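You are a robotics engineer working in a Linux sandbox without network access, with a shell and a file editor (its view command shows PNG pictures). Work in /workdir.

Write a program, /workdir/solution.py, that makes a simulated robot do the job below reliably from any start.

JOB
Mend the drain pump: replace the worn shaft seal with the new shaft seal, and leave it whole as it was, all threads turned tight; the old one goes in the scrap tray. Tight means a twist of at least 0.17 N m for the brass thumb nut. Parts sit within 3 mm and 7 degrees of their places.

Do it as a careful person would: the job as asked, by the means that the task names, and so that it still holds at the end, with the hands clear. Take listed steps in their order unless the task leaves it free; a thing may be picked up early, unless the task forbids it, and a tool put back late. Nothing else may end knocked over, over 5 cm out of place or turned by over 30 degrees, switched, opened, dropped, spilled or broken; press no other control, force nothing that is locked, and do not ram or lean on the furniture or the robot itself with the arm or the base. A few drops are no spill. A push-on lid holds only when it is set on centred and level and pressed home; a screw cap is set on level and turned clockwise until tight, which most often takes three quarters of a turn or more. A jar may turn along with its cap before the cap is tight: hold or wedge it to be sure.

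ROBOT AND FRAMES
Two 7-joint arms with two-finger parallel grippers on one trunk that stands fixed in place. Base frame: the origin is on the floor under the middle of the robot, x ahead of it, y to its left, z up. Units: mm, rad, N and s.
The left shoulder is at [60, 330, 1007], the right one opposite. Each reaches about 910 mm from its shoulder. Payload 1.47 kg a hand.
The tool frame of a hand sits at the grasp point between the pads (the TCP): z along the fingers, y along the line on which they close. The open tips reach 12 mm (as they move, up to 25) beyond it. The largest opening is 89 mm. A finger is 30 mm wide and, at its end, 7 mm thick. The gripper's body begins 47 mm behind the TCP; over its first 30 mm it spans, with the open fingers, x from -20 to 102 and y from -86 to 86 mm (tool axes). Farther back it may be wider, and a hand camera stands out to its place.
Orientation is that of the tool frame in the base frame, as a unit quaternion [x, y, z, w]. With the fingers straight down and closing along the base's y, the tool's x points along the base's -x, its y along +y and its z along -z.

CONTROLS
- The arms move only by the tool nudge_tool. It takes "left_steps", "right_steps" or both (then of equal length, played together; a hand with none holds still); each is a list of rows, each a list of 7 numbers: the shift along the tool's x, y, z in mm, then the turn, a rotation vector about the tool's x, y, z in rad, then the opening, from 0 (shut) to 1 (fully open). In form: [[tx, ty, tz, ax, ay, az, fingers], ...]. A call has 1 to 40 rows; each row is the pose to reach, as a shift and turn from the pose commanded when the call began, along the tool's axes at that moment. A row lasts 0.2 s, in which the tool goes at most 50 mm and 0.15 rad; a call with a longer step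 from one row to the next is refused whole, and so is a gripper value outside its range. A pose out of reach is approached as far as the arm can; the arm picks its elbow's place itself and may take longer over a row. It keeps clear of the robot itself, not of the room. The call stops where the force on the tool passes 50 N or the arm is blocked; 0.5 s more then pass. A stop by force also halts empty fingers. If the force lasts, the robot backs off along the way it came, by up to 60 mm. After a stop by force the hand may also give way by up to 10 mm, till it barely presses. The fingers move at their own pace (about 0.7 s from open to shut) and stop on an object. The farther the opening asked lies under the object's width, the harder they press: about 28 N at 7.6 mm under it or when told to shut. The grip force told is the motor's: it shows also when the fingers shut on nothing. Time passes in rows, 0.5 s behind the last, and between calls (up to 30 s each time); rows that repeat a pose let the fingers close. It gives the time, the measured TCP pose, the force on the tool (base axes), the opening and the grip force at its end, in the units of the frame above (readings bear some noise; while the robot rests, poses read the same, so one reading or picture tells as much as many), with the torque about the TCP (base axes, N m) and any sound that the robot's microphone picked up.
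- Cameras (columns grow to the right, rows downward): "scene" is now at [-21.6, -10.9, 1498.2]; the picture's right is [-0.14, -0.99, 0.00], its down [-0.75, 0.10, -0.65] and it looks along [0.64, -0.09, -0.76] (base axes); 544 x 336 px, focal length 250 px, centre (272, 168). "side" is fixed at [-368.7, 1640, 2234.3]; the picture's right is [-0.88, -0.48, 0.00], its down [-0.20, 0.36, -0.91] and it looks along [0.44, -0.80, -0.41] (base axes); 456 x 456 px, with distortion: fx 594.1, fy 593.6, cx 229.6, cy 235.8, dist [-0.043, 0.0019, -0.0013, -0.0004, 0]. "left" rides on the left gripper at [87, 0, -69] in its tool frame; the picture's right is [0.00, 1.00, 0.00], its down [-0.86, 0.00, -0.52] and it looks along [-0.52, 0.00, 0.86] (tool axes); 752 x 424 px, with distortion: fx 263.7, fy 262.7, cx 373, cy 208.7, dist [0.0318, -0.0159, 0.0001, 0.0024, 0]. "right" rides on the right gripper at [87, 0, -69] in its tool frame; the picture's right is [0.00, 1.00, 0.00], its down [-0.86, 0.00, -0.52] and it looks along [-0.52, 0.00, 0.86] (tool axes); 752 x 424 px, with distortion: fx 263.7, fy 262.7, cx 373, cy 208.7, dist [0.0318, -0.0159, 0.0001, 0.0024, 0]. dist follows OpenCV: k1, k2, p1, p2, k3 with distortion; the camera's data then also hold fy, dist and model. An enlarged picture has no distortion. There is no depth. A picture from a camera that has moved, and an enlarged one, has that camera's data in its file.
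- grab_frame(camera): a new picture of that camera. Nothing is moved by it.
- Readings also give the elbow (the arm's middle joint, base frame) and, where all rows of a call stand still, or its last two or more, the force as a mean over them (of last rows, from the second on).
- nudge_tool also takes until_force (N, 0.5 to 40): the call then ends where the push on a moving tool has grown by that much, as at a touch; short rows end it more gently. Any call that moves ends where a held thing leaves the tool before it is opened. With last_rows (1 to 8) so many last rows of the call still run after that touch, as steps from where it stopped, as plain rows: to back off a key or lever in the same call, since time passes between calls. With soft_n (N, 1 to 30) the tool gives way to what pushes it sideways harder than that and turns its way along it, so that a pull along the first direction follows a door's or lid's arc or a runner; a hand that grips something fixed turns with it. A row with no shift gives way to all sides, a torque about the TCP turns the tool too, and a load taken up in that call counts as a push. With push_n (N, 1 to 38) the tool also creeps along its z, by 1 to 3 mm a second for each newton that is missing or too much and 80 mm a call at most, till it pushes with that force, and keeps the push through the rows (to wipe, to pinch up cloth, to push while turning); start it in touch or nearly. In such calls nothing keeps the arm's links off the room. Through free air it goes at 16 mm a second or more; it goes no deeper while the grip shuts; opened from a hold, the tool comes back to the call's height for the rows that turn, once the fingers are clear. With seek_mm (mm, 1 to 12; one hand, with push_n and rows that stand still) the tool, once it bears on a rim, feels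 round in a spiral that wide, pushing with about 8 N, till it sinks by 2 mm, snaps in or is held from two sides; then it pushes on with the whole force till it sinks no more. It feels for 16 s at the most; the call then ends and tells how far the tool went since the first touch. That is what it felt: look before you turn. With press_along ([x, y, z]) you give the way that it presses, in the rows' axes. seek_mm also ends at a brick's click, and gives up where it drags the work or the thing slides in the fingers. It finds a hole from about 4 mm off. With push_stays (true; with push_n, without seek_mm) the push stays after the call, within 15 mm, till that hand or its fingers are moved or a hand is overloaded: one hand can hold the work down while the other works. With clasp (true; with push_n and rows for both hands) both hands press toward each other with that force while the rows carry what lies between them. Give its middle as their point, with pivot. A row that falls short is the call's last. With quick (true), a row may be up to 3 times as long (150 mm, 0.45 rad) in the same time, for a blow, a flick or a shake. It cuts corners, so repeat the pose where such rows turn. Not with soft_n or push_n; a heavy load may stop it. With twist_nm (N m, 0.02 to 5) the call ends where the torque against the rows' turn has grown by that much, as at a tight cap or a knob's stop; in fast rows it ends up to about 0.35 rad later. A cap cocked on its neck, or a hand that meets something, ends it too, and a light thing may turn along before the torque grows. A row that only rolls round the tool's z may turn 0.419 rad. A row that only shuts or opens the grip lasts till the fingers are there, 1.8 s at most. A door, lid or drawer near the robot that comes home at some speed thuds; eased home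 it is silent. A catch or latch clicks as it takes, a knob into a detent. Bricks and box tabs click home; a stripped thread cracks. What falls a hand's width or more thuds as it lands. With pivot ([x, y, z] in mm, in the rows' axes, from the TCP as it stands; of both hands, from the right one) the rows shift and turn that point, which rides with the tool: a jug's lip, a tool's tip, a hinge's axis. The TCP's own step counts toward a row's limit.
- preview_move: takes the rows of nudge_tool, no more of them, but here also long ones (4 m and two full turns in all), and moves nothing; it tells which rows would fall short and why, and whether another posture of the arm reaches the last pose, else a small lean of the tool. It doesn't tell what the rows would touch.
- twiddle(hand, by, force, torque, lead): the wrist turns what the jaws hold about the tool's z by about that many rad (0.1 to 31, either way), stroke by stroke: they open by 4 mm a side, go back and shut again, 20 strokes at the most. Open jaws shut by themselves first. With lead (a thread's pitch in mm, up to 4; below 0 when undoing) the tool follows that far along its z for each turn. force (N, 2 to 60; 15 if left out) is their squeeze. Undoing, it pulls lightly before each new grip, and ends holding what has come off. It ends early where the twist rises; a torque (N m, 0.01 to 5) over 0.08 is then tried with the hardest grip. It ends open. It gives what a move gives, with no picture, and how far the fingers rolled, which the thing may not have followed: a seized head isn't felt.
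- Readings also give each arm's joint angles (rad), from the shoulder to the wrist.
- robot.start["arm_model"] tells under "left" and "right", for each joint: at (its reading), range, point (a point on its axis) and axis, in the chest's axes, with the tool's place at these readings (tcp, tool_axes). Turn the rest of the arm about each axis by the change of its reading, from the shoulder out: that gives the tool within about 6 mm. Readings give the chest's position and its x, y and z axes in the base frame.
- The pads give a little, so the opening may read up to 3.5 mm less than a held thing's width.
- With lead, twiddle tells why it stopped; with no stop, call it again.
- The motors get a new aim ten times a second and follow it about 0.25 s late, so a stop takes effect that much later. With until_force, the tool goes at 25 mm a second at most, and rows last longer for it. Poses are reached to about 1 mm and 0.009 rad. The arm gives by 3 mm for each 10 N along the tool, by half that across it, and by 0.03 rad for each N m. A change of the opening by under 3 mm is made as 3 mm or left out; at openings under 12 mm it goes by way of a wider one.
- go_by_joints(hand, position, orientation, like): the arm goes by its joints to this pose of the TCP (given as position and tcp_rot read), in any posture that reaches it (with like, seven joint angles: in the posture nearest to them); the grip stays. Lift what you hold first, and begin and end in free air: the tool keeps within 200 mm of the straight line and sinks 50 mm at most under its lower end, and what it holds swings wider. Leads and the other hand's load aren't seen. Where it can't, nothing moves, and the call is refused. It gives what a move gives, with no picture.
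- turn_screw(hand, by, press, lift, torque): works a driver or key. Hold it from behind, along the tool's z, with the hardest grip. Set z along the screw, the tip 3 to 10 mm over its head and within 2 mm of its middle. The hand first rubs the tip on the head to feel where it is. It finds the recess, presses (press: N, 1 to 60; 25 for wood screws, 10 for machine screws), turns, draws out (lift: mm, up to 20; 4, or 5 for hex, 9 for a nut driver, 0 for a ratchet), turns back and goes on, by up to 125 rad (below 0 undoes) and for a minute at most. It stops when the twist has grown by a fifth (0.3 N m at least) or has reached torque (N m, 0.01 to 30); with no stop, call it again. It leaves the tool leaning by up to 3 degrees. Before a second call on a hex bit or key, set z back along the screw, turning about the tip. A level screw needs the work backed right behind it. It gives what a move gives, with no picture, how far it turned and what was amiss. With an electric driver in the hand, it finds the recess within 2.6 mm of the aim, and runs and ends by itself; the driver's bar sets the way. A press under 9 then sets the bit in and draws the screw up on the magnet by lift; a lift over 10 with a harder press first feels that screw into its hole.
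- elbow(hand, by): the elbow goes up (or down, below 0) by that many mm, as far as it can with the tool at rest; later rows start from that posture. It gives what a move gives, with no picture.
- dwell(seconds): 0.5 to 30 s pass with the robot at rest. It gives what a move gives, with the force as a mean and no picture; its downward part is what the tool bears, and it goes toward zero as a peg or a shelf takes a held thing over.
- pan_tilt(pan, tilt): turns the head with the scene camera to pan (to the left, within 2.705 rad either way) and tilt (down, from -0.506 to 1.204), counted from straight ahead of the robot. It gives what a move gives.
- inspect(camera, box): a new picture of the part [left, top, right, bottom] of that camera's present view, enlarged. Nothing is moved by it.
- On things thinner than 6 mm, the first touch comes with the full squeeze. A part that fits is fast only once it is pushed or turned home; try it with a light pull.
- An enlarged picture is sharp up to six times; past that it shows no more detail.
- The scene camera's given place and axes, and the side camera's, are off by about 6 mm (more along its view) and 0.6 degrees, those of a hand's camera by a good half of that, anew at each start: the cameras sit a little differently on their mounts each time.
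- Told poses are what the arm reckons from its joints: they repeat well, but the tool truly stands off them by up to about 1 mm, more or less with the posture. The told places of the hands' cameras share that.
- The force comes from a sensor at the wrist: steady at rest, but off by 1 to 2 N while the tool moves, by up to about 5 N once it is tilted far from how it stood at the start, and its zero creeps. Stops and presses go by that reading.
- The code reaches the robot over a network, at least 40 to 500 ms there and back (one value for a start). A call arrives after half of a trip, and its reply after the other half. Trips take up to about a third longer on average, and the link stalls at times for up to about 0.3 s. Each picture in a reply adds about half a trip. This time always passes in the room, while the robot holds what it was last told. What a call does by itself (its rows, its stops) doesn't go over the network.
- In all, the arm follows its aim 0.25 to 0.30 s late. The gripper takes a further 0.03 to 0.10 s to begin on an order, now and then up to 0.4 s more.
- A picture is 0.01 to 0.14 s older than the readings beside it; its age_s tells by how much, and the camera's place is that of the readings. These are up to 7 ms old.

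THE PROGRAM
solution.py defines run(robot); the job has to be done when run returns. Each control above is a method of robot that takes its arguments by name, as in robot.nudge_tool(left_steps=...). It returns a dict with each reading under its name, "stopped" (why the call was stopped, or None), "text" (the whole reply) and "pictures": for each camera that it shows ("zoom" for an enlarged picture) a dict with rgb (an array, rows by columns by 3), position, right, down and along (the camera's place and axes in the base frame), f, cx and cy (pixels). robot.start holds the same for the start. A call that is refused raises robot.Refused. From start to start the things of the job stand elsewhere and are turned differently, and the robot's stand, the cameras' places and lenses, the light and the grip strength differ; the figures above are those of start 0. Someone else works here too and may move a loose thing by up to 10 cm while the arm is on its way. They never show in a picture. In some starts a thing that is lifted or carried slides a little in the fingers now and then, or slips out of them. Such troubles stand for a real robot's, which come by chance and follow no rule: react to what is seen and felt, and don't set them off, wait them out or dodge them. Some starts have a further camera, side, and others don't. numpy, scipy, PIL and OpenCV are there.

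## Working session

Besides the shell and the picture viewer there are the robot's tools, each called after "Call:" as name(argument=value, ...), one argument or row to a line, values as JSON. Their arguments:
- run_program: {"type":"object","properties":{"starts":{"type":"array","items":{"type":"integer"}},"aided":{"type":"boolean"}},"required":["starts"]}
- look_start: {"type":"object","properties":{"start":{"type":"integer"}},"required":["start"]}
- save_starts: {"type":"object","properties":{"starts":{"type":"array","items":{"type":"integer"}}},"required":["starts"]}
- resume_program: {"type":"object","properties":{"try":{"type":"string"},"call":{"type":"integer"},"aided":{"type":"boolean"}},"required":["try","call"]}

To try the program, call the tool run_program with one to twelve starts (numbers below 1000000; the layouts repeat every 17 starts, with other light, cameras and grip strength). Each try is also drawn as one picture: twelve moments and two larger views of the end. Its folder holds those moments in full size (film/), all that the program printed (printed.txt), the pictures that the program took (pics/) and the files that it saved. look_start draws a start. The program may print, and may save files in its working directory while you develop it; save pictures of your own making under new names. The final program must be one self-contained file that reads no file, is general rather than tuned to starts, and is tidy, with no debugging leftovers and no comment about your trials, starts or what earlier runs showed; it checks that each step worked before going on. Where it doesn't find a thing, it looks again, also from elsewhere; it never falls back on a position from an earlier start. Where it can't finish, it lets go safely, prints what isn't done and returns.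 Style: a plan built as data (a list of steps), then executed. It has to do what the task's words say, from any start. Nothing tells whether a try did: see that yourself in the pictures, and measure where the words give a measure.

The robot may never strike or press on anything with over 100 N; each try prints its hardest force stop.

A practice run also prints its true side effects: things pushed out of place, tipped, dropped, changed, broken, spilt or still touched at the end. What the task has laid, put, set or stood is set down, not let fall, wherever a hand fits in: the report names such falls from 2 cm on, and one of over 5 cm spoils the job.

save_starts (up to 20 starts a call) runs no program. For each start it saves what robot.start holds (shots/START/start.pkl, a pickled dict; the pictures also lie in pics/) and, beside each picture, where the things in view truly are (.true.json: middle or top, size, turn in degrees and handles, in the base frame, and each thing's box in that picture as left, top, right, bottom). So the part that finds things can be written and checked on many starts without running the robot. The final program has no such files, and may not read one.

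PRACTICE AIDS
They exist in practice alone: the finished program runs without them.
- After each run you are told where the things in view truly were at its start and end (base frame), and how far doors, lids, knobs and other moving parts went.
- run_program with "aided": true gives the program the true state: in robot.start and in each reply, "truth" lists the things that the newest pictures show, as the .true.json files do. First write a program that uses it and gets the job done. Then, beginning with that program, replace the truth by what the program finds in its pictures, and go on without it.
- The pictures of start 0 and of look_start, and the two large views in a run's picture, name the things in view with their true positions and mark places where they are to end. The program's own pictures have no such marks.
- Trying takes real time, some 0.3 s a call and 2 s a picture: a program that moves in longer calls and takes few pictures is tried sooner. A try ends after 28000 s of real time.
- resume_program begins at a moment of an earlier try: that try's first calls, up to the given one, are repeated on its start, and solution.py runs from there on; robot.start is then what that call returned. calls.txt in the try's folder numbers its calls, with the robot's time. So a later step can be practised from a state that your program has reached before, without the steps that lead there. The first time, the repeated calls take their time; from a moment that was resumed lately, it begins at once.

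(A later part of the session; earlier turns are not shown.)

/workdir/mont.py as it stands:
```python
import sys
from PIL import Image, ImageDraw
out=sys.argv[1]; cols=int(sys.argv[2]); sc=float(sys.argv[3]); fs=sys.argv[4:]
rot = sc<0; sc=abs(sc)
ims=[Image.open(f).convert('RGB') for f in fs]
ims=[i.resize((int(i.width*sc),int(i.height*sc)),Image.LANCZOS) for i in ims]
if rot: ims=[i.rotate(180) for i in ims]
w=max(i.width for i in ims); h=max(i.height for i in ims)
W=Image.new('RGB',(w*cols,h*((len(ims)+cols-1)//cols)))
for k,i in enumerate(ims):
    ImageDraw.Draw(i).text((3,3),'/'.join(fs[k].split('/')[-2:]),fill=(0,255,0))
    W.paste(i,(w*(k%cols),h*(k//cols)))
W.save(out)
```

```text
touch t 27.7 p [715.  130.6 878.3] e [  -0.1    0.  -179.7] F [-0.3  0.2  0.7] T [ 0.   -0.03  0.  ] w 27.5 ff 0.0 j7 -0.005 stopped in row 7 (left hand): the force on the tool changed by as much as was asked; the commanded pose now li
seal [ 546. -116.] {'name': 'new shaft seal', 'centre': [546.0, -116.0, 748.0], 'size': [26.0, 26.0, 16.0], 'yaw': -10.0, 'tilt': 0, 'foot_top_z': [740.0, 756.0]}
seal {'name': 'new shaft seal', 'centre': [546.0, -116.0, 748.0], 'size': [26.0, 26.0, 16.0], 'yaw': -10.0, 'tilt': 0, 'foot_top_z': [740.0, 756.0]}
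grip t 43.6 p [ 545.5 -115.6  769. ] e [  -0.1   -0.1 -156.2] F [ 0.07 -0.1  -0.17] T [ 0.02 -0.01  0.  ] w 25.9 ff 27.7 j7 -0.337 
   carry 2 25.9 (array([ 0.23, -0.53, 21.3 ]), 0, -10.0) None
   carry 4 25.9 (array([-0.01, -0.59, 21.4 ]), 0, -10.0) None
down t 54.9 p [ 545.3 -115.4  769.1] e [   0.1    0.1 -156.2] F [0.2 0.  0.2] T [0.01 0.02 0.01] w 25.9 ff 27.9 j7 -0.335 stopped in row 9 (right hand): the force on the tool changed by as much as was asked; the commanded pose now l
seal {'name': 'new shaft seal', 'centre': [545.0, -115.0, 748.0], 'size': [26.0, 26.0, 16.0], 'yaw': -10.0, 'tilt': 0, 'foot_top_z': [740.0, 756.0]}
grip t 60.8 p [ 546.3 -116.7  769.6] e [   0.1    0.1 -156.2] F [ 0.12 -0.28 -0.1 ] T [0.05 0.04 0.  ] w 25.9 ff 28.2 j7 -0.325 
   carry 2 25.9 (array([ 0.29, -0.52, 22.1 ]), 0, -11.0) None
   carry 4 25.9 (array([ 0.14, -0.91, 21.5 ]), 0, -11.0) None
down t 72.0 p [ 545.7 -115.9  769.8] e [   0.1    0.1 -156.2] F [ 0.  -0.3  0.2] T [ 0.03 -0.02  0.01] w 25.9 ff 27.9 j7 -0.339 stopped in row 9 (right hand): the force on the tool changed by as much as was asked; the commanded pose now l
seal {'name': 'new shaft seal', 'centre': [546.0, -115.0, 748.0], 'size': [26.0, 26.0, 16.0], 'yaw': -11.0, 'tilt': 0, 'foot_top_z': [740.0, 756.0]}
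grip t 78.1 p [ 546.  -116.8  770. ] e [   0.1    0.1 -156.2] F [ 0.09 -0.15  0.04] T [0.   0.01 0.  ] w 25.9 ff 27.9 j7 -0.326 
   carry 2 25.9 (array([ 0.41, -0.79, 21.8 ]), 0, -11.0) None
   carry 4 25.9 (array([-0.44, -0.12, 21.9 ]), 0, -11.0) None
down t 90.1 p [ 546.9 -117.6  770.1] e [   0.1    0.1 -156.2] F [ 0.4 -0.1  0.2] T [0.03 0.04 0.  ] w 25.9 ff 27.3 j7 -0.347 stopped in row 9 (right hand): the force on the tool changed by as much as was asked; the commanded pose now l

start 8: the program ran to its end; ended at 79 s after 63 calls; force stops 0; side effects: none; picture: runs/012_start8/film.png
truly, at the start (base frame, mm): new shaft seal middle [557.0, -3.0, 748.0], turned 0.0 degrees; back plate middle [665.0, 130.0, 798.0], turned -90.0 degrees; pump cover middle [661.0, 130.0, 824.0], turned -90.0 degrees; brass thumb nut middle [720.0, 130.0, 840.0], turned -90.0 degrees; brass thumb nut middle [642.0, 180.0, 840.0], turned -90.0 degrees; brass thumb nut middle [642.0, 80.0, 840.0], turned -90.0 degrees; scrap tray top [605.0, -106.0, 744.0], turned -166.0 degrees; scrap tray middle [605.0, -106.0, 752.0], turned -166.0 degrees; pump kit board middle [620.0, 130.0, 735.0], turned -90.0 degrees; pump motor middle [665.0, 130.0, 792.0], turned -90.0 degrees
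truly, at the end (base frame, mm): new shaft seal middle [557.0, -3.0, 748.0], turned 0.0 degrees; impeller middle [665.0, 130.0, 818.0], turned -90.0 degrees; pump cover middle [661.0, 130.0, 824.0], turned -90.0 degrees; impeller cap middle [665.0, 130.0, 835.0], turned -90.0 degrees; brass thumb nut middle [720.0, 130.0, 840.0], turned -90.0 degrees; brass thumb nut middle [642.0, 180.0, 840.0], turned -90.0 degrees; brass thumb nut middle [642.0, 80.0, 840.0], turned -90.0 degrees; scrap tray top [605.0, -106.0, 744.0], turned -166.0 degrees; scrap tray middle [605.0, -106.0, 752.0], turned -166.0 degrees; pump kit board middle [620.0, 130.0, 735.0], turned -90.0 degrees; pump motor middle [665.0, 130.0, 792.0], turned -90.0 degrees; leaflet middle [936.0, 118.0, 863.0], turned -84.0 degrees
touch t 25.0 p [665.4 130.2 878.9] e [ -0.1  -0.1 179.9] F [-0.1 -0.2  0.5] T [ 0.03 -0.02  0.01] w 28.0 ff 0.1 j7 0.726 stopped in row 5 (left hand): the force on the tool changed by as much as was asked; the commanded pose now li
seal [557.  -3.] {'name': 'new shaft seal', 'centre': [557.0, -3.0, 748.0], 'size': [26.0, 26.0, 16.0], 'yaw': 0.0, 'tilt': 0, 'foot_top_z': [740.0, 756.0]}
seal {'name': 'new shaft seal', 'centre': [557.0, -3.0, 748.0], 'size': [26.0, 26.0, 16.0], 'yaw': 0.0, 'tilt': 0, 'foot_top_z': [740.0, 756.0]}
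grip t 39.0 p [556.6  -3.2 770. ] e [   0.     0.  -146.6] F [ 0.04 -0.03  0.12] T [0.   0.02 0.  ] w 26.0 ff 28.0 j7 -0.321 
   carry 2 26.0 (array([ 0.53,  0.11, 21.2 ]), 0, 0.0) None
   carry 4 26.0 (array([ 0.42, -0.09, 21.3 ]), 0, 0.0) None
down t 48.4 p [557.3  -3.1 769.8] e [   0.     0.  -146.6] F [ 0.1 -0.1  0.3] T [0.   0.01 0.01] w 26.0 ff 27.9 j7 -0.323 stopped in row 9 (right hand): the force on the tool changed by as much as was asked; the commanded pose now l
seal {'name': 'new shaft seal', 'centre': [557.0, -3.0, 748.0], 'size': [26.0, 26.0, 16.0], 'yaw': 0.0, 'tilt': 0, 'foot_top_z': [740.0, 756.0]}
grip t 53.6 p [557.  -3. 770.] e [   0.     0.  -146.6] F [-0.14 -0.06  0.37] T [ 0.01 -0.03  0.01] w 26.0 ff 28.0 j7 -0.311 
   carry 2 26.0 (array([ 0.08,  0.05, 21.8 ]), 0, 0.0) None
   carry 4 26.0 (array([ 0.67,  0.44, 21.5 ]), 0, 0.0) None
down t 63.0 p [556.8  -3.5 769.9] e [   0.     0.  -146.6] F [ 0.  -0.3  0.5] T [0.02 0.02 0.01] w 26.0 ff 27.2 j7 -0.325 stopped in row 9 (right hand): the force on the tool changed by as much as was asked; the commanded pose now l
seal {'name': 'new shaft seal', 'centre': [557.0, -3.0, 748.0], 'size': [26.0, 26.0, 16.0], 'yaw': 0.0, 'tilt': 0, 'foot_top_z': [740.0, 756.0]}
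grip t 68.0 p [557.2  -2.  770.1] e [   0.     0.  -146.6] F [0.01 0.01 0.46] T [ 0.02 -0.02  0.  ] w 26.0 ff 27.4 j7 -0.311 
   carry 2 26.0 (array([-0.55,  0.47, 21.9 ]), 0, 0.0) None
   carry 4 26.0 (array([-0.72, -0.36, 21.7 ]), 0, 0.0) None
down t 77.6 p [557.4  -2.1 769.8] e [   0.     0.  -146.6] F [0.  0.  0.6] T [ 0.   -0.01  0.01] w 26.0 ff 28.0 j7 -0.328 stopped in row 9 (right hand): the force on the tool changed by as much as was asked; the commanded pose now l

start 9: the program ran to its end; ended at 85 s after 63 calls; force stops 0; side effects: none; picture: runs/012_start9/film.png
truly, at the start (base frame, mm): new shaft seal middle [571.0, 19.0, 748.0], turned 105.0 degrees; back plate middle [715.0, 80.0, 798.0], turned -90.0 degrees; pump cover middle [711.0, 80.0, 824.0], turned -90.0 degrees; brass thumb nut middle [770.0, 80.0, 840.0], turned -90.0 degrees; brass thumb nut middle [692.0, 130.0, 840.0], turned -90.0 degrees; brass thumb nut middle [692.0, 30.0, 840.0], turned -90.0 degrees; scrap tray top [710.0, -113.0, 744.0], turned 63.0 degrees; scrap tray middle [710.0, -113.0, 752.0], turned 63.0 degrees; pump kit board middle [670.0, 80.0, 735.0], turned -90.0 degrees
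truly, at the end (base frame, mm): new shaft seal middle [571.0, 19.0, 748.0], turned 105.0 degrees; impeller middle [715.0, 80.0, 818.0], turned -90.0 degrees; pump cover middle [711.0, 80.0, 824.0], turned -90.0 degrees; impeller cap middle [715.0, 80.0, 835.0], turned -90.0 degrees; brass thumb nut middle [770.0, 80.0, 840.0], turned -90.0 degrees; brass thumb nut middle [692.0, 130.0, 840.0], turned -90.0 degrees; brass thumb nut middle [692.0, 30.0, 840.0], turned -90.0 degrees; scrap tray top [710.0, -113.0, 744.0], turned 63.0 degrees; pump kit board middle [670.0, 80.0, 735.0], turned -90.0 degrees; pump motor middle [715.0, 80.0, 792.0], turned -90.0 degrees; scrap tray middle [710.0, -113.0, 752.0], turned 63.0 degrees; leaflet middle [990.0, 132.0, 863.0], turned -92.0 degrees
touch t 26.4 p [714.9  79.8 875.5] e [   0.1   -0.  -179.8] F [ 0.2 -0.3  0.7] T [0.07 0.05 0.  ] w 27.9 ff 0.2 j7 0.161 stopped in row 9 (left hand): the force on the tool changed by as much as was asked; the commanded pose now li
seal [571.  19.] {'name': 'new shaft seal', 'centre': [571.0, 19.0, 748.0], 'size': [26.0, 26.0, 16.0], 'yaw': 105.0, 'tilt': 0, 'foot_top_z': [740.0, 756.0]}
seal {'name': 'new shaft seal', 'centre': [571.0, 19.0, 748.0], 'size': [26.0, 26.0, 16.0], 'yaw': 105.0, 'tilt': 0, 'foot_top_z': [740.0, 756.0]}
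grip t 41.2 p [570.9  18.9 769.8] e [   0.     0.  -145.7] F [0.08 0.22 0.12] T [-0.06  0.03  0.  ] w 25.7 ff 28.0 j7 -0.424 
   carry 2 25.7 (array([ 0.53, -0.25, 21.8 ]), 0, 105.0) None
   carry 4 25.7 (array([-0.08, -0.06, 21.5 ]), 0, 105.0) None
down t 51.1 p [571.3  19.1 769.7] e [   0.     0.  -145.7] F [0.1 0.1 0.4] T [-0.03 -0.02  0.  ] w 25.7 ff 28.3 j7 -0.431 stopped in row 9 (right hand): the force on the tool changed by as much as was asked; the commanded pose now l
seal {'name': 'new shaft seal', 'centre': [571.0, 19.0, 748.0], 'size': [26.0, 26.0, 16.0], 'yaw': 105.0, 'tilt': 0, 'foot_top_z': [740.0, 756.0]}
grip t 56.5 p [570.7  19.1 770. ] e [   0.     0.  -145.7] F [0.22 0.07 0.24] T [-0.02  0.03  0.  ] w 25.7 ff 28.4 j7 -0.428 
   carry 2 25.7 (array([-0.13, -0.69, 22.2 ]), 0, 105.0) None
   carry 4 25.7 (array([ 0.38, -0.45, 22.1 ]), 0, 105.0) None
down t 68.0 p [570.5  18.8 769.9] e [   0.     0.  -145.7] F [0.3 0.  0.7] T [-0.02  0.02  0.  ] w 25.7 ff 27.8 j7 -0.428 stopped in row 9 (right hand): the force on the tool changed by as much as was asked; the commanded pose now l
seal {'name': 'new shaft seal', 'centre': [571.0, 19.0, 748.0], 'size': [26.0, 26.0, 16.0], 'yaw': 105.0, 'tilt': 0, 'foot_top_z': [740.0, 756.0]}
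grip t 73.5 p [571.6  19.  770.3] e [   0.     0.  -145.7] F [0.01 0.16 0.28] T [-0.02 -0.01 -0.01] w 25.7 ff 27.9 j7 -0.424 
   carry 2 25.7 (array([-0.83,  0.16, 22.  ]), 0, 105.0) None
   carry 4 25.7 (array([-1.08, -0.01, 21.7 ]), 0, 105.0) None
down t 84.1 p [571.8  19.8 769.9] e [   0.     0.  -145.7] F [0.3 0.  0.7] T [-0.02  0.03  0.  ] w 25.7 ff 28.0 j7 -0.424 stopped in row 9 (right hand): the force on the tool changed by as much as was asked; the commanded pose now l

start 10: the program ran to its end; ended at 91 s after 57 calls; force stops 0; side effects: none; picture: runs/012_start10/film.png
truly, at the start (base frame, mm): new shaft seal middle [538.0, 88.0, 748.0], turned 118.0 degrees; back plate middle [665.0, 130.0, 798.0], turned -90.0 degrees; pump cover middle [661.0, 130.0, 824.0], turned -90.0 degrees; brass thumb nut middle [720.0, 130.0, 840.0], turned -90.0 degrees; brass thumb nut middle [642.0, 180.0, 840.0], turned -90.0 degrees; brass thumb nut middle [642.0, 80.0, 840.0], turned -90.0 degrees; scrap tray top [509.0, -137.0, 744.0], turned -65.0 degrees; scrap tray middle [509.0, -137.0, 752.0], turned -65.0 degrees; pump kit board middle [620.0, 130.0, 735.0], turned -90.0 degrees; pump motor middle [665.0, 130.0, 792.0], turned -90.0 degrees
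truly, at the end (base frame, mm): new shaft seal middle [475.0, 63.0, 748.0], turned 122.0 degrees; impeller middle [665.0, 130.0, 818.0], turned -90.0 degrees; pump cover middle [661.0, 130.0, 824.0], turned -90.0 degrees; impeller cap middle [665.0, 130.0, 835.0], turned -90.0 degrees; brass thumb nut middle [720.0, 130.0, 840.0], turned -90.0 degrees; brass thumb nut middle [642.0, 180.0, 840.0], turned -90.0 degrees; brass thumb nut middle [642.0, 80.0, 840.0], turned -90.0 degrees; scrap tray top [509.0, -137.0, 744.0], turned -65.0 degrees; pump kit board middle [620.0, 130.0, 735.0], turned -90.0 degrees; pump motor middle [665.0, 130.0, 792.0], turned -90.0 degrees; scrap tray middle [509.0, -137.0, 752.0], turned -65.0 degrees
touch t 29.0 p [665.3 129.9 878.7] e [  -0.1   -0.2 -180. ] F [0.  0.  0.5] T [0.01 0.03 0.  ] w 28.0 ff 0.1 j7 -0.066 stopped in row 5 (left hand): the force on the tool changed by as much as was asked; the commanded pose now li
seal [538.  88.] {'name': 'new shaft seal', 'centre': [538.0, 88.0, 748.0], 'size': [26.0, 26.0, 16.0], 'yaw': 118.0, 'tilt': 0, 'foot_top_z': [740.0, 756.0]}
seal {'name': 'new shaft seal', 'centre': [538.0, 88.0, 748.0], 'size': [26.0, 26.0, 16.0], 'yaw': 118.0, 'tilt': 0, 'foot_top_z': [740.0, 756.0]}
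grip t 45.7 p [537.7  88.3 770.6] e [   0.1   -0.  -138.7] F [-0.08  0.23  0.04] T [-0.03 -0.03  0.01] w 25.2 ff 27.8 j7 -0.269 
   carry 1 0.0 (array([-4.55,  2.07, 72.11]), 0, 122.0) stopped in row 3 (right hand): the held thing left the tool; the commanded pose is now the measured one
   >> right joints allow a turn about the tool's z of: [3.665, -3.665] | stopped in row 3 (right hand): the held thing left the tool; the commanded pose is now the measured one
seal {'name': 'new shaft seal', 'centre': [476.0, 63.0, 748.0], 'size': [26.0, 26.0, 16.0], 'yaw': 122.0, 'tilt': 0, 'foot_top_z': [740.0, 756.0]}
grip t 57.4 p [475.5  62.7 770.2] e [   0.1   -0.  -138.7] F [0.08 0.49 0.24] T [-0.09  0.03 -0.01] w 25.5 ff 27.8 j7 -0.265 
   carry 2 25.5 (array([-0.46, -0.35, 22.  ]), 0, 122.0) None
   carry 4 25.5 (array([-0.68, -0.4 , 21.8 ]), 0, 122.0) None
down t 69.8 p [475.7  62.8 770.2] e [   0.1   -0.  -138.7] F [0.3 0.7 0.6] T [-0.09  0.02  0.01] w 25.5 ff 27.9 j7 -0.271 stopped in row 9 (right hand): the force on the tool changed by as much as was asked; the commanded pose now l
seal {'name': 'new shaft seal', 'centre': [475.0, 63.0, 748.0], 'size': [26.0, 26.0, 16.0], 'yaw': 122.0, 'tilt': 0, 'foot_top_z': [740.0, 756.0]}
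grip t 76.6 p [475.7  63.1 769.8] e [   0.1   -0.  -138.7] F [0.08 0.58 0.01] T [-0.09  0.01  0.01] w 25.5 ff 27.7 j7 -0.257 
   carry 2 25.5 (array([-0.01,  0.05, 21.5 ]), 0, 122.0) None
   carry 4 25.5 (array([-0.08, -0.39, 22.1 ]), 0, 122.0) None
down t 89.1 p [476.   63.1 770.1] e [   0.1   -0.1 -138.7] F [0.1 0.6 0.5] T [-0.09  0.    0.01] w 25.5 ff 27.4 j7 -0.264 stopped in row 9 (right hand): the force on the tool changed by as much as was asked; the commanded pose now l

start 11: the program ran to its end; ended at 89 s after 63 calls; force stops 0; side effects: none; picture: runs/012_start11/film.png
truly, at the start (base frame, mm): new shaft seal middle [606.0, 23.0, 748.0], turned 91.0 degrees; back plate middle [665.0, 180.0, 798.0], turned -90.0 degrees; pump cover middle [661.0, 180.0, 824.0], turned -90.0 degrees; brass thumb nut middle [720.0, 180.0, 840.0], turned -90.0 degrees; brass thumb nut middle [642.0, 230.0, 840.0], turned -90.0 degrees; brass thumb nut middle [642.0, 130.0, 840.0], turned -90.0 degrees; scrap tray top [710.0, -65.0, 744.0], turned -90.0 degrees; scrap tray middle [710.0, -65.0, 752.0], turned -90.0 degrees; pump kit board middle [620.0, 180.0, 735.0], turned -90.0 degrees; pump motor middle [665.0, 180.0, 792.0], turned -90.0 degrees
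truly, at the end (base frame, mm): new shaft seal middle [606.0, 23.0, 748.0], turned 90.0 degrees; impeller middle [665.0, 180.0, 818.0], turned -90.0 degrees; pump cover middle [661.0, 180.0, 824.0], turned -90.0 degrees; impeller cap middle [665.0, 180.0, 835.0], turned -90.0 degrees; brass thumb nut middle [720.0, 180.0, 840.0], turned -90.0 degrees; brass thumb nut middle [642.0, 230.0, 840.0], turned -90.0 degrees; brass thumb nut middle [642.0, 130.0, 840.0], turned -90.0 degrees; scrap tray top [710.0, -65.0, 744.0], turned -90.0 degrees; scrap tray middle [710.0, -65.0, 752.0], turned -90.0 degrees; pump kit board middle [620.0, 180.0, 735.0], turned -90.0 degrees; pump motor middle [665.0, 180.0, 792.0], turned -90.0 degrees; leaflet middle [940.0, 153.0, 863.0], turned -89.0 degrees
touch t 27.4 p [664.3 180.2 879.1] e [  -0.1   -0.1 -180. ] F [0.2 0.1 0.4] T [-0.03  0.01  0.  ] w 28.0 ff 0.0 j7 -0.059 stopped in row 5 (left hand): the force on the tool changed by as much as was asked; the commanded pose now li
seal [606.  23.] {'name': 'new shaft seal', 'centre': [606.0, 23.0, 748.0], 'size': [26.0, 26.0, 16.0], 'yaw': 91.0, 'tilt': 0, 'foot_top_z': [740.0, 756.0]}
seal {'name': 'new shaft seal', 'centre': [606.0, 23.0, 748.0], 'size': [26.0, 26.0, 16.0], 'yaw': 91.0, 'tilt': 0, 'foot_top_z': [740.0, 756.0]}
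grip t 42.5 p [605.4  22.4 769.9] e [   0.    0. -147.] F [0.14 0.48 0.43] T [-0.06  0.07  0.  ] w 26.0 ff 28.1 j7 -0.052 
   carry 2 26.0 (array([ 0.11, -0.17, 22.7 ]), 0, 91.0) None
   carry 4 26.0 (array([ 0.36,  0.36, 21.4 ]), 0, 91.0) None
down t 53.5 p [605.7  22.4 769.8] e [   0.    0. -147.] F [ 0.4 -0.1  0.8] T [ 0.02  0.04 -0.01] w 26.0 ff 27.6 j7 -0.042 stopped in row 9 (right hand): the force on the tool changed by as much as was asked; the commanded pose now l
seal {'name': 'new shaft seal', 'centre': [606.0, 23.0, 748.0], 'size': [26.0, 26.0, 16.0], 'yaw': 91.0, 'tilt': 0, 'foot_top_z': [740.0, 756.0]}
grip t 59.6 p [605.8  23.5 770.1] e [   0.    0. -147.] F [ 0.49  0.12 -0.01] T [-0.05  0.06  0.  ] w 26.0 ff 27.7 j7 -0.037 
   carry 2 26.0 (array([ 0.03, -0.22, 21.7 ]), 0, 91.0) None
   carry 4 26.0 (array([-0.  , -0.36, 22.1 ]), 0, 91.0) None
down t 70.7 p [606.5  22.9 770.2] e [   0.    0. -147.] F [0.4 0.  0.5] T [0.   0.03 0.  ] w 26.0 ff 27.1 j7 -0.028 stopped in row 9 (right hand): the force on the tool changed by as much as was asked; the commanded pose now l
seal {'name': 'new shaft seal', 'centre': [606.0, 23.0, 748.0], 'size': [26.0, 26.0, 16.0], 'yaw': 91.0, 'tilt': 0, 'foot_top_z': [740.0, 756.0]}
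grip t 77.0 p [605.7  23.5 770. ] e [   0.    0. -147.] F [ 0.4  -0.06  0.13] T [0.   0.03 0.01] w 26.0 ff 28.1 j7 -0.024 
   carry 2 26.0 (array([ 0.7 , -0.63, 22.3 ]), 0, 90.0) None
   carry 4 26.0 (array([ 0.  ,  0.36, 22.5 ]), 0, 90.0) None
down t 88.2 p [605.9  23.3 770.2] e [   0.    0. -147.] F [0.5 0.2 0.8] T [-0.01  0.06  0.01] w 26.0 ff 27.7 j7 -0.016 stopped in row 9 (right hand): the force on the tool changed by as much as was asked; the commanded pose now l

start 12: the program ran to its end; ended at 85 s after 63 calls; force stops 0; side effects: none; picture: runs/012_start12/film.png
truly, at the start (base frame, mm): new shaft seal middle [545.0, -184.0, 748.0], turned 42.0 degrees; back plate middle [665.0, 30.0, 798.0], turned -90.0 degrees; pump cover middle [661.0, 30.0, 824.0], turned -90.0 degrees; brass thumb nut middle [720.0, 30.0, 840.0], turned -90.0 degrees; brass thumb nut middle [642.0, 80.0, 840.0], turned -90.0 degrees; brass thumb nut middle [642.0, -20.0, 840.0], turned -90.0 degrees; scrap tray top [710.0, -215.0, 744.0], turned -90.0 degrees; pump kit board middle [620.0, 30.0, 735.0], turned -90.0 degrees; pump motor middle [665.0, 30.0, 792.0], turned -90.0 degrees; scrap tray middle [710.0, -215.0, 752.0], turned -90.0 degrees
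truly, at the end (base frame, mm): new shaft seal middle [546.0, -183.0, 748.0], turned 38.0 degrees; impeller middle [665.0, 30.0, 818.0], turned -90.0 degrees; pump cover middle [661.0, 30.0, 824.0], turned -90.0 degrees; impeller cap middle [665.0, 30.0, 835.0], turned -90.0 degrees; brass thumb nut middle [720.0, 30.0, 840.0], turned -90.0 degrees; brass thumb nut middle [642.0, 80.0, 840.0], turned -90.0 degrees; brass thumb nut middle [642.0, -20.0, 840.0], turned -90.0 degrees; scrap tray top [710.0, -215.0, 744.0], turned -90.0 degrees; scrap tray middle [710.0, -215.0, 752.0], turned -90.0 degrees; pump kit board middle [620.0, 30.0, 735.0], turned -90.0 degrees; pump motor middle [665.0, 30.0, 792.0], turned -90.0 degrees; leaflet middle [932.0, -77.0, 863.0], turned -86.0 degrees
touch t 25.8 p [665.   30.3 878.8] e [  -0.2   -0.2 -179.9] F [0.  0.4 0.3] T [-0.05 -0.01  0.01] w 27.6 ff 0.1 j7 0.297 stopped in row 5 (left hand): the force on the tool changed by as much as was asked; the commanded pose now li
seal [ 545. -184.] {'name': 'new shaft seal', 'centre': [545.0, -184.0, 748.0], 'size': [26.0, 26.0, 16.0], 'yaw': 42.0, 'tilt': 0, 'foot_top_z': [740.0, 756.0]}
seal {'name': 'new shaft seal', 'centre': [545.0, -184.0, 748.0], 'size': [26.0, 26.0, 16.0], 'yaw': 42.0, 'tilt': 0, 'foot_top_z': [740.0, 756.0]}
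grip t 41.3 p [ 545.2 -183.9  770.3] e [   0.     0.  -163.3] F [-0.07 -0.16 -0.06] T [ 0.03 -0.03  0.02] w 25.9 ff 27.9 j7 -0.504 
   carry 2 25.9 (array([ 0.31, -0.33, 22.4 ]), 0, 41.0) None
   carry 4 25.9 (array([-0.02, -0.63, 21.9 ]), 0, 41.0) None
down t 51.7 p [ 545.1 -183.9  770.4] e [   0.1   -0.  -163.4] F [ 0.1 -0.4  0.5] T [0.03 0.05 0.01] w 25.9 ff 27.9 j7 -0.483 stopped in row 9 (right hand): the force on the tool changed by as much as was asked; the commanded pose now l
seal {'name': 'new shaft seal', 'centre': [545.0, -183.0, 748.0], 'size': [26.0, 26.0, 16.0], 'yaw': 41.0, 'tilt': 0, 'foot_top_z': [740.0, 756.0]}
grip t 57.2 p [ 545.2 -183.8  769.7] e [   0.1   -0.  -163.3] F [ 0.03 -0.21 -0.01] T [0.06 0.01 0.01] w 25.9 ff 28.0 j7 -0.482 
   carry 2 25.9 (array([-0.16, -0.2 , 22.6 ]), 0, 41.0) None
   carry 4 25.9 (array([ 0.08, -0.6 , 21.4 ]), 0, 41.0) None
down t 67.6 p [ 545.7 -184.   769.9] e [   0.1   -0.  -163.3] F [ 0.1 -0.2 -0.3] T [ 0.03 -0.01  0.01] w 25.9 ff 28.2 j7 -0.471 stopped in row 9 (right hand): the force on the tool changed by as much as was asked; the commanded pose now l
seal {'name': 'new shaft seal', 'centre': [545.0, -184.0, 748.0], 'size': [26.0, 26.0, 16.0], 'yaw': 41.0, 'tilt': 0, 'foot_top_z': [740.0, 756.0]}
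grip t 73.3 p [ 544.3 -183.8  769.7] e [   0.1   -0.  -163.3] F [ 0.12 -0.08 -0.09] T [ 0.02 -0.01  0.02] w 25.9 ff 28.2 j7 -0.456 
   carry 2 25.6 (array([ 0.4 , -0.49, 22.1 ]), 0, 38.0) None
   carry 4 25.6 (array([ 0.81, -0.64, 21.4 ]), 0, 38.0) None
down t 84.0 p [ 544.8 -183.6  769.6] e [   0.1    0.1 -163.4] F [-0.2 -0.1  0. ] T [ 0.03 -0.04  0.01] w 25.6 ff 27.6 j7 -0.452 stopped in row 9 (right hand): the force on the tool changed by as much as was asked; the commanded pose now l
```

```bash
cd /workdir; for d in $(ls -d runs/* | tail -12); do echo $d $(stat -c '%y' $d/solution.py $d/printed.txt | cut -c12-19); done
```

```text
runs/012_start1 14:38:19 14:41:00
runs/012_start10 14:38:42 14:40:39
runs/012_start11 14:38:40 14:40:44
runs/012_start12 14:38:20 14:40:19
runs/012_start2 14:38:42 14:40:43
runs/012_start3 14:39:06 14:39:46
runs/012_start4 14:38:42 14:40:44
runs/012_start5 14:38:20 14:40:23
runs/012_start6 14:39:05 14:40:56
runs/012_start7 14:39:04 14:41:01
runs/012_start8 14:39:07 14:40:54
runs/012_start9 14:38:20 14:40:21
```

```bash
cd /workdir; python3 - <<'E'
import pickle
for s in range(17):
    st=pickle.load(open(f'shots/{s}/start.pkl','rb'))
    print(s,st['left_joint angles'],st['left_elbow'],st['right_joint angles'],st['right_elbow'])
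E
d=runs/012_start3; ls $d/film; python3 mont.py tmp/a.png 3 0.8 $d/film/0[1359]*.png $d/film/1[01]*.png
```

```text
0 [0.654, -0.354, -0.255, 2.03, -0.089, 1.457, -2.717] [24.9, 373.0, 1299.0] [1.011, -0.412, -0.346, 2.018, -0.134, 1.513, -2.442] [37.0, -401.0, 1295.2]
1 [0.791, -0.501, -0.403, 2.086, -0.187, 1.525, -2.695] [6.1, 414.1, 1287.0] [0.831, -0.161, -0.318, 1.939, -0.051, 1.354, -2.615] [74.0, -339.0, 1304.1]
2 [0.695, -0.234, -0.03, 1.977, -0.007, 1.398, -2.475] [48.0, 342.0, 1304.0] [1.538, -0.806, -0.89, 1.972, -0.602, 1.719, -2.412] [95.0, -519.9, 1234.0]
3 [-1.045, -0.667, 0.764, 2.239, 0.449, 1.431, 2.676] [15.9, 181.0, 1261.0] [0.415, 0.049, 0.211, 1.829, -0.017, 1.267, -2.512] [115.0, -293.0, 1297.0]
4 [0.796, -0.524, -0.408, 2.077, -0.201, 1.553, -2.7] [2.0, 418.9, 1284.9] [1.155, -0.269, -0.635, 2.073, -0.168, 1.29, -2.559] [73.1, -376.9, 1301.1]
5 [0.897, -0.318, -0.609, 2.157, -0.19, 1.253, -2.772] [52.0, 388.1, 1298.9] [1.15, -0.267, -0.63, 2.051, -0.161, 1.311, -2.56] [73.0, -375.9, 1301.1]
6 [0.901, -0.325, -0.241, 2.012, -0.077, 1.445, -2.459] [41.8, 372.9, 1300.9] [1.229, -0.469, -1.044, 2.077, -0.412, 1.335, -2.803] [66.0, -447.8, 1279.8]
7 [1.187, -0.684, -0.679, 2.197, -0.408, 1.517, -2.491] [33.0, 485.1, 1260.1] [1.15, -0.265, -0.628, 2.046, -0.159, 1.314, -2.56] [73.7, -374.9, 1300.9]
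8 [1.51, -0.815, -1.021, 2.128, -0.67, 1.531, -2.443] [93.0, 526.9, 1228.0] [1.141, -0.251, -0.609, 1.979, -0.147, 1.374, -2.566] [74.0, -370.8, 1301.0]
9 [1.061, -0.562, -0.4, 2.091, -0.215, 1.58, -2.428] [22.0, 439.9, 1280.9] [1.445, -0.401, -0.878, 2.115, -0.318, 1.304, -2.449] [90.0, -418.0, 1290.1]
10 [1.232, -0.548, -0.695, 2.093, -0.342, 1.494, -2.499] [52.9, 452.9, 1278.0] [1.159, -0.255, -0.646, 2.108, -0.162, 1.243, -2.562] [74.9, -372.9, 1301.1]
11 [0.876, -0.482, -0.552, 2.08, -0.246, 1.482, -2.742] [19.9, 420.9, 1286.8] [0.483, 0.035, 0.126, 1.887, -0.005, 1.218, -2.531] [111.9, -295.0, 1298.1]
12 [0.689, -0.281, -0.255, 2.093, -0.072, 1.321, -2.681] [42.9, 361.0, 1302.9] [1.396, -0.553, -0.796, 2.056, -0.387, 1.499, -2.431] [76.0, -457.0, 1276.1]
13 [1.201, -0.642, -0.684, 2.166, -0.389, 1.506, -2.494] [39.0, 475.0, 1265.9] [1.143, -0.227, -0.613, 2.0, -0.131, 1.333, -2.566] [76.9, -364.0, 1302.0]
14 [0.969, -0.805, -0.529, 2.178, -0.374, 1.684, -2.606] [-19.9, 493.1, 1243.1] [0.663, -0.208, 0.012, 1.941, 0.003, 1.41, -2.47] [52.1, -335.2, 1305.0]
15 [0.663, -0.342, -0.258, 2.068, -0.087, 1.405, -2.707] [28.9, 372.0, 1300.1] [1.445, -0.393, -0.864, 2.065, -0.3, 1.351, -2.452] [89.1, -415.1, 1291.1]
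16 [0.646, -0.429, -0.293, 2.244, -0.124, 1.316, -2.733] [7.8, 387.9, 1294.0] [1.452, -0.361, -0.874, 2.066, -0.284, 1.323, -2.461] [91.1, -406.1, 1293.0]
00_0s.png
01_5s.png
02_11s.png
03_11s.png
04_19s.png
05_24s.png
06_27s.png
07_33s.png
08_39s.png
09_39s.png
10_46s.png
11_49s.png
```

View /workdir/tmp/a.png

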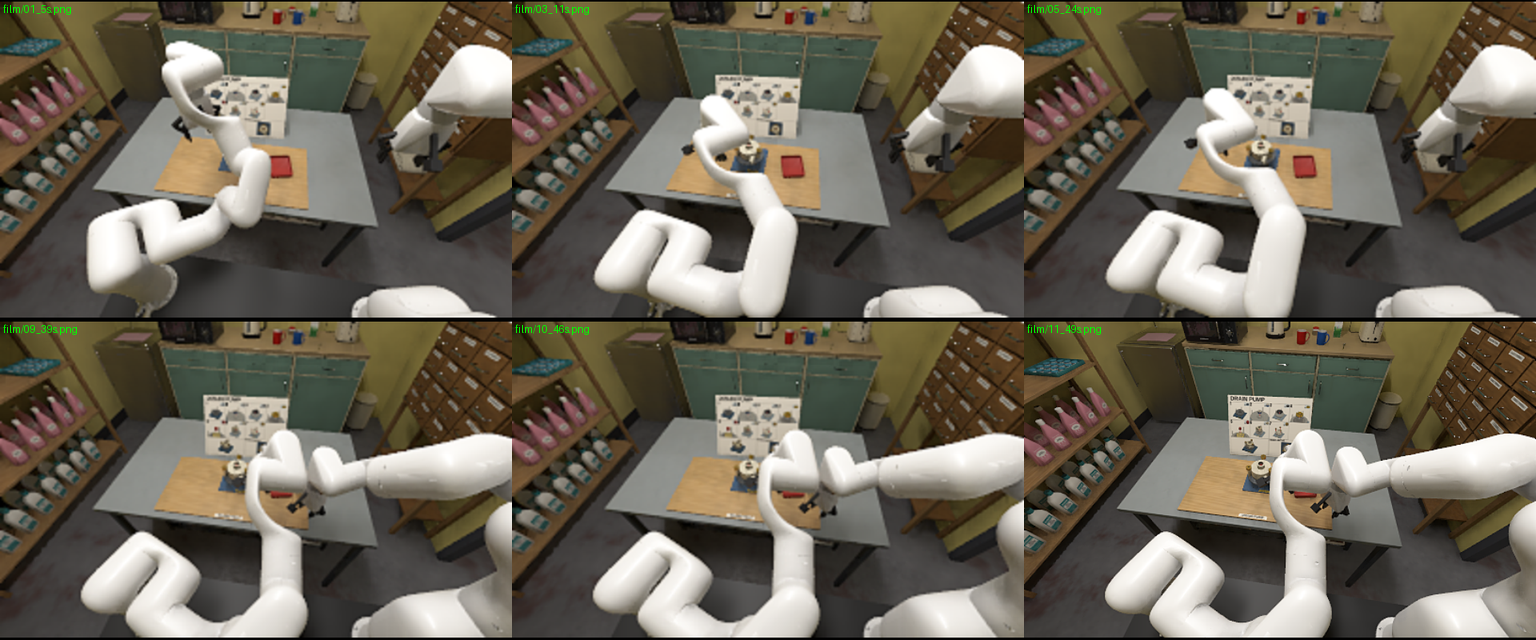

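```bash
cd /workdir && ls && cat lib0.py && ls runs && ls runs/012_start1
```

```text
e1.py
lib0.py
mk.sh
mont.py
pics
runs
shots
solution.py
start0
tmp
tools_list.py
import numpy as np, cv2, pickle, time
from scipy.spatial.transform import Rotation as Rot
from PIL import Image
np.set_printoptions(precision=2,suppress=True,linewidth=200)
DOWN=Rot.from_quat([0,1,0,0])
UP=np.array([0,0,1.0])
def down(yaw=0.0, tilt=0.0):
    return Rot.from_euler('z',yaw,degrees=True)*DOWN*Rot.from_euler('y',tilt,degrees=True)
def tip(w): return float(np.interp(w,[0,10,25,40,60,89],[24.3,25,25,23.9,21.2,12.2]))
class Arm:
    def __init__(s,robot,side,S):
        s.r=robot; s.side=side; s.S=S; s.g=min(1,s.S['last'][side+'_grip_width']/88.8)
        if s.S['last'][side+'_finger_force']>5: s.g=0
        s.ap,s.aR=s.p,s.R
    @property
    def p(s): return np.array(s.S['last'][s.side+'_position'],float)
    @property
    def R(s): return Rot.from_quat(s.S['last'][s.side+'_tcp_rot'])
    @property
    def F(s): return np.array(s.S['last'].get(s.side+'_mean force',s.S['last'][s.side+'_contact_force']),float)
    @property
    def T(s): return np.array(s.S['last'][s.side+'_ft_torque'],float)
    @property
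    def w(s): return s.S['last'][s.side+'_grip_width']
    def call(s,name,**k):
        r=getattr(s.r,name)(**k); 
        if s.side+'_position' in r: s.S['last']=r
        return r
    def show(s,tag=''):
        L=s.S['last']; d=s.side
        e=(s.R*DOWN.inv()).as_euler('xyz',degrees=True)
        print(tag,'t',L['time'],'p',s.p,'e',e.round(1),'F',s.F,'T',s.T,'w',s.w,'ff',L[d+'_finger_force'],'j7',L[d+'_joint angles'][6],(L['stopped'] or '')[:110])
    def play(s,poses,**k):
        rows=[[*map(float,s.aR.inv().apply(p-s.ap)),*map(float,(s.aR.inv()*R).as_rotvec()),float(g)] for p,R,g in poses]
        r=s.call('nudge_tool',**{s.side+'_steps':rows},**k)
        s.g=poses[-1][2]
        if r['stopped'] or 'push_n' in k or 'soft_n' in k: s.ap,s.aR=s.p,s.R
        else: s.ap,s.aR=poses[-1][0],poses[-1][1]
        return r
    def go(s,p=None,R=None,g=None,step=40,hold=1,**k):
        p0,R0=s.ap,s.aR
        p=p0 if p is None else np.array(p,float); R=R0 if R is None else R
        g=s.g if g is None else g
        w=(R0.inv()*R).as_rotvec()
        n=int(max(1,np.ceil(np.linalg.norm(p-p0)/step),np.ceil(np.linalg.norm(w)/0.14)))
        poses=[(p0+(p-p0)*i/n,R0*Rot.from_rotvec(w*i/n),g) for i in range(1,n+1)]
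        poses+=[poses[-1]]*hold
        return s.play(poses[:40],**k)
    def roll_rows(s,a0,a1,z0,z1,g,step=23.5):
        n=int(np.ceil(abs(a1-a0)/step))
        return [[0,0,-float(z0+(z1-z0)*i/n),0,0,-float(np.radians(a0+(a1-a0)*i/n)),g] for i in range(1,n+1)]
    def raw(s,rows,**k):
        r=s.call('nudge_tool',**{s.side+'_steps':rows},**k); s.g=rows[-1][6]
        if r['stopped']: s.sync()
        else: s.ap=s.ap+s.aR.apply(rows[-1][:3]); s.aR=s.aR*Rot.from_rotvec(rows[-1][3:6])
        return r
    def roll(s,a): return s.raw(s.roll_rows(0,a,0,0,s.g))
    @property
    def j7(s): return s.S['last'][s.side+'_joint angles'][6]
    def sync(s): s.ap,s.aR=s.p,s.R
    def settle(s,p,R,n=3,tol=0.2,log=False):
        p=np.array(p,float); s.go(p,R)
        for i in range(n):
            e=p-s.p; w=(R*s.R.inv()).as_rotvec()
            if log: print('    err',e,np.degrees(w))
            if np.linalg.norm(e)<tol and np.linalg.norm(w)<0.004: break
            s.sync(); s.go(p,R)
        s.ap,s.aR=p,R
def save(pic,name):
    Image.fromarray(np.asarray(pic['rgb'],np.uint8)).save(name+'.png')
    pickle.dump(pic,open(name+'.pkl','wb'))
def short(r):
    keys=('time','left_position','left_tcp_rot','left_contact','left_ft','left_grip_w','left_finger_f','left_joint a','left_elbow','right_position','right_tcp_rot','right_contact','right_ft','right_grip_w','right_finger_f','right_joint a','right_elbow','chest','head','left_mean','right_mean')
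    print('   >>',' | '.join(l for l in r['text'].split('\n') if not l.startswith(keys)))
def truth(robot,*names,cam='scene'):
    r=robot.grab_frame(camera=cam)
    for t in r['truth']:
        if any(n in t['name'] for n in names): print('      T',t['name'],t.get('centre'),t['size'],t['yaw'],t.get('tilt'))
    return r
def about(c,p,R,deg,dz=0):
    Q=Rot.from_euler('z',deg,degrees=True)
    return c+Q.apply(p-c)+UP*dz,Q*R
def zoom(robot,cam,name,box=(276,190,476,340)):
    r=robot.inspect(camera=cam,box=list(box)); save(r['pictures']['zoom'],name); return r
def park(L,spot,part_bottom):
    p=L.ap.copy(); L.go([*spot,p[2]]); z=740-part_bottom
    L.go([*spot,z+4]); L.go([*spot,z-3],step=1.5,until_force=2,hold=0); L.show('set down'); 
    L.go(g=(L.w+14)/88.8,hold=1); L.go(L.ap+[0,0,45])
002_start0
003_start0
004_start0
005_start0
006_start0
007_start0
008_start0
009_start0
010_start0
011_start0
012_start1
012_start10
012_start11
012_start12
012_start2
012_start3
012_start4
012_start5
012_start6
012_start7
012_start8
012_start9
cal180.pkl
cal180.png
cal180_pose.pkl
cal270.pkl
cal270.png
cal270_pose.pkl
cal90.pkl
cal90.png
cal90_pose.pkl
calls.txt
film
film.png
held0_0.pkl
held0_0.png
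held0_1.pkl
held0_1.png
held1_0.pkl
held1_0.png
held1_1.pkl
held1_1.png
held2_0.pkl
held2_0.png
held2_1.pkl
held2_1.png
over.pkl
over.png
over_truth.pkl
pics
printed.txt
seal0.pkl
seal0.png
seal1.pkl
seal1.png
seal2.pkl
seal2.png
solution.py
```

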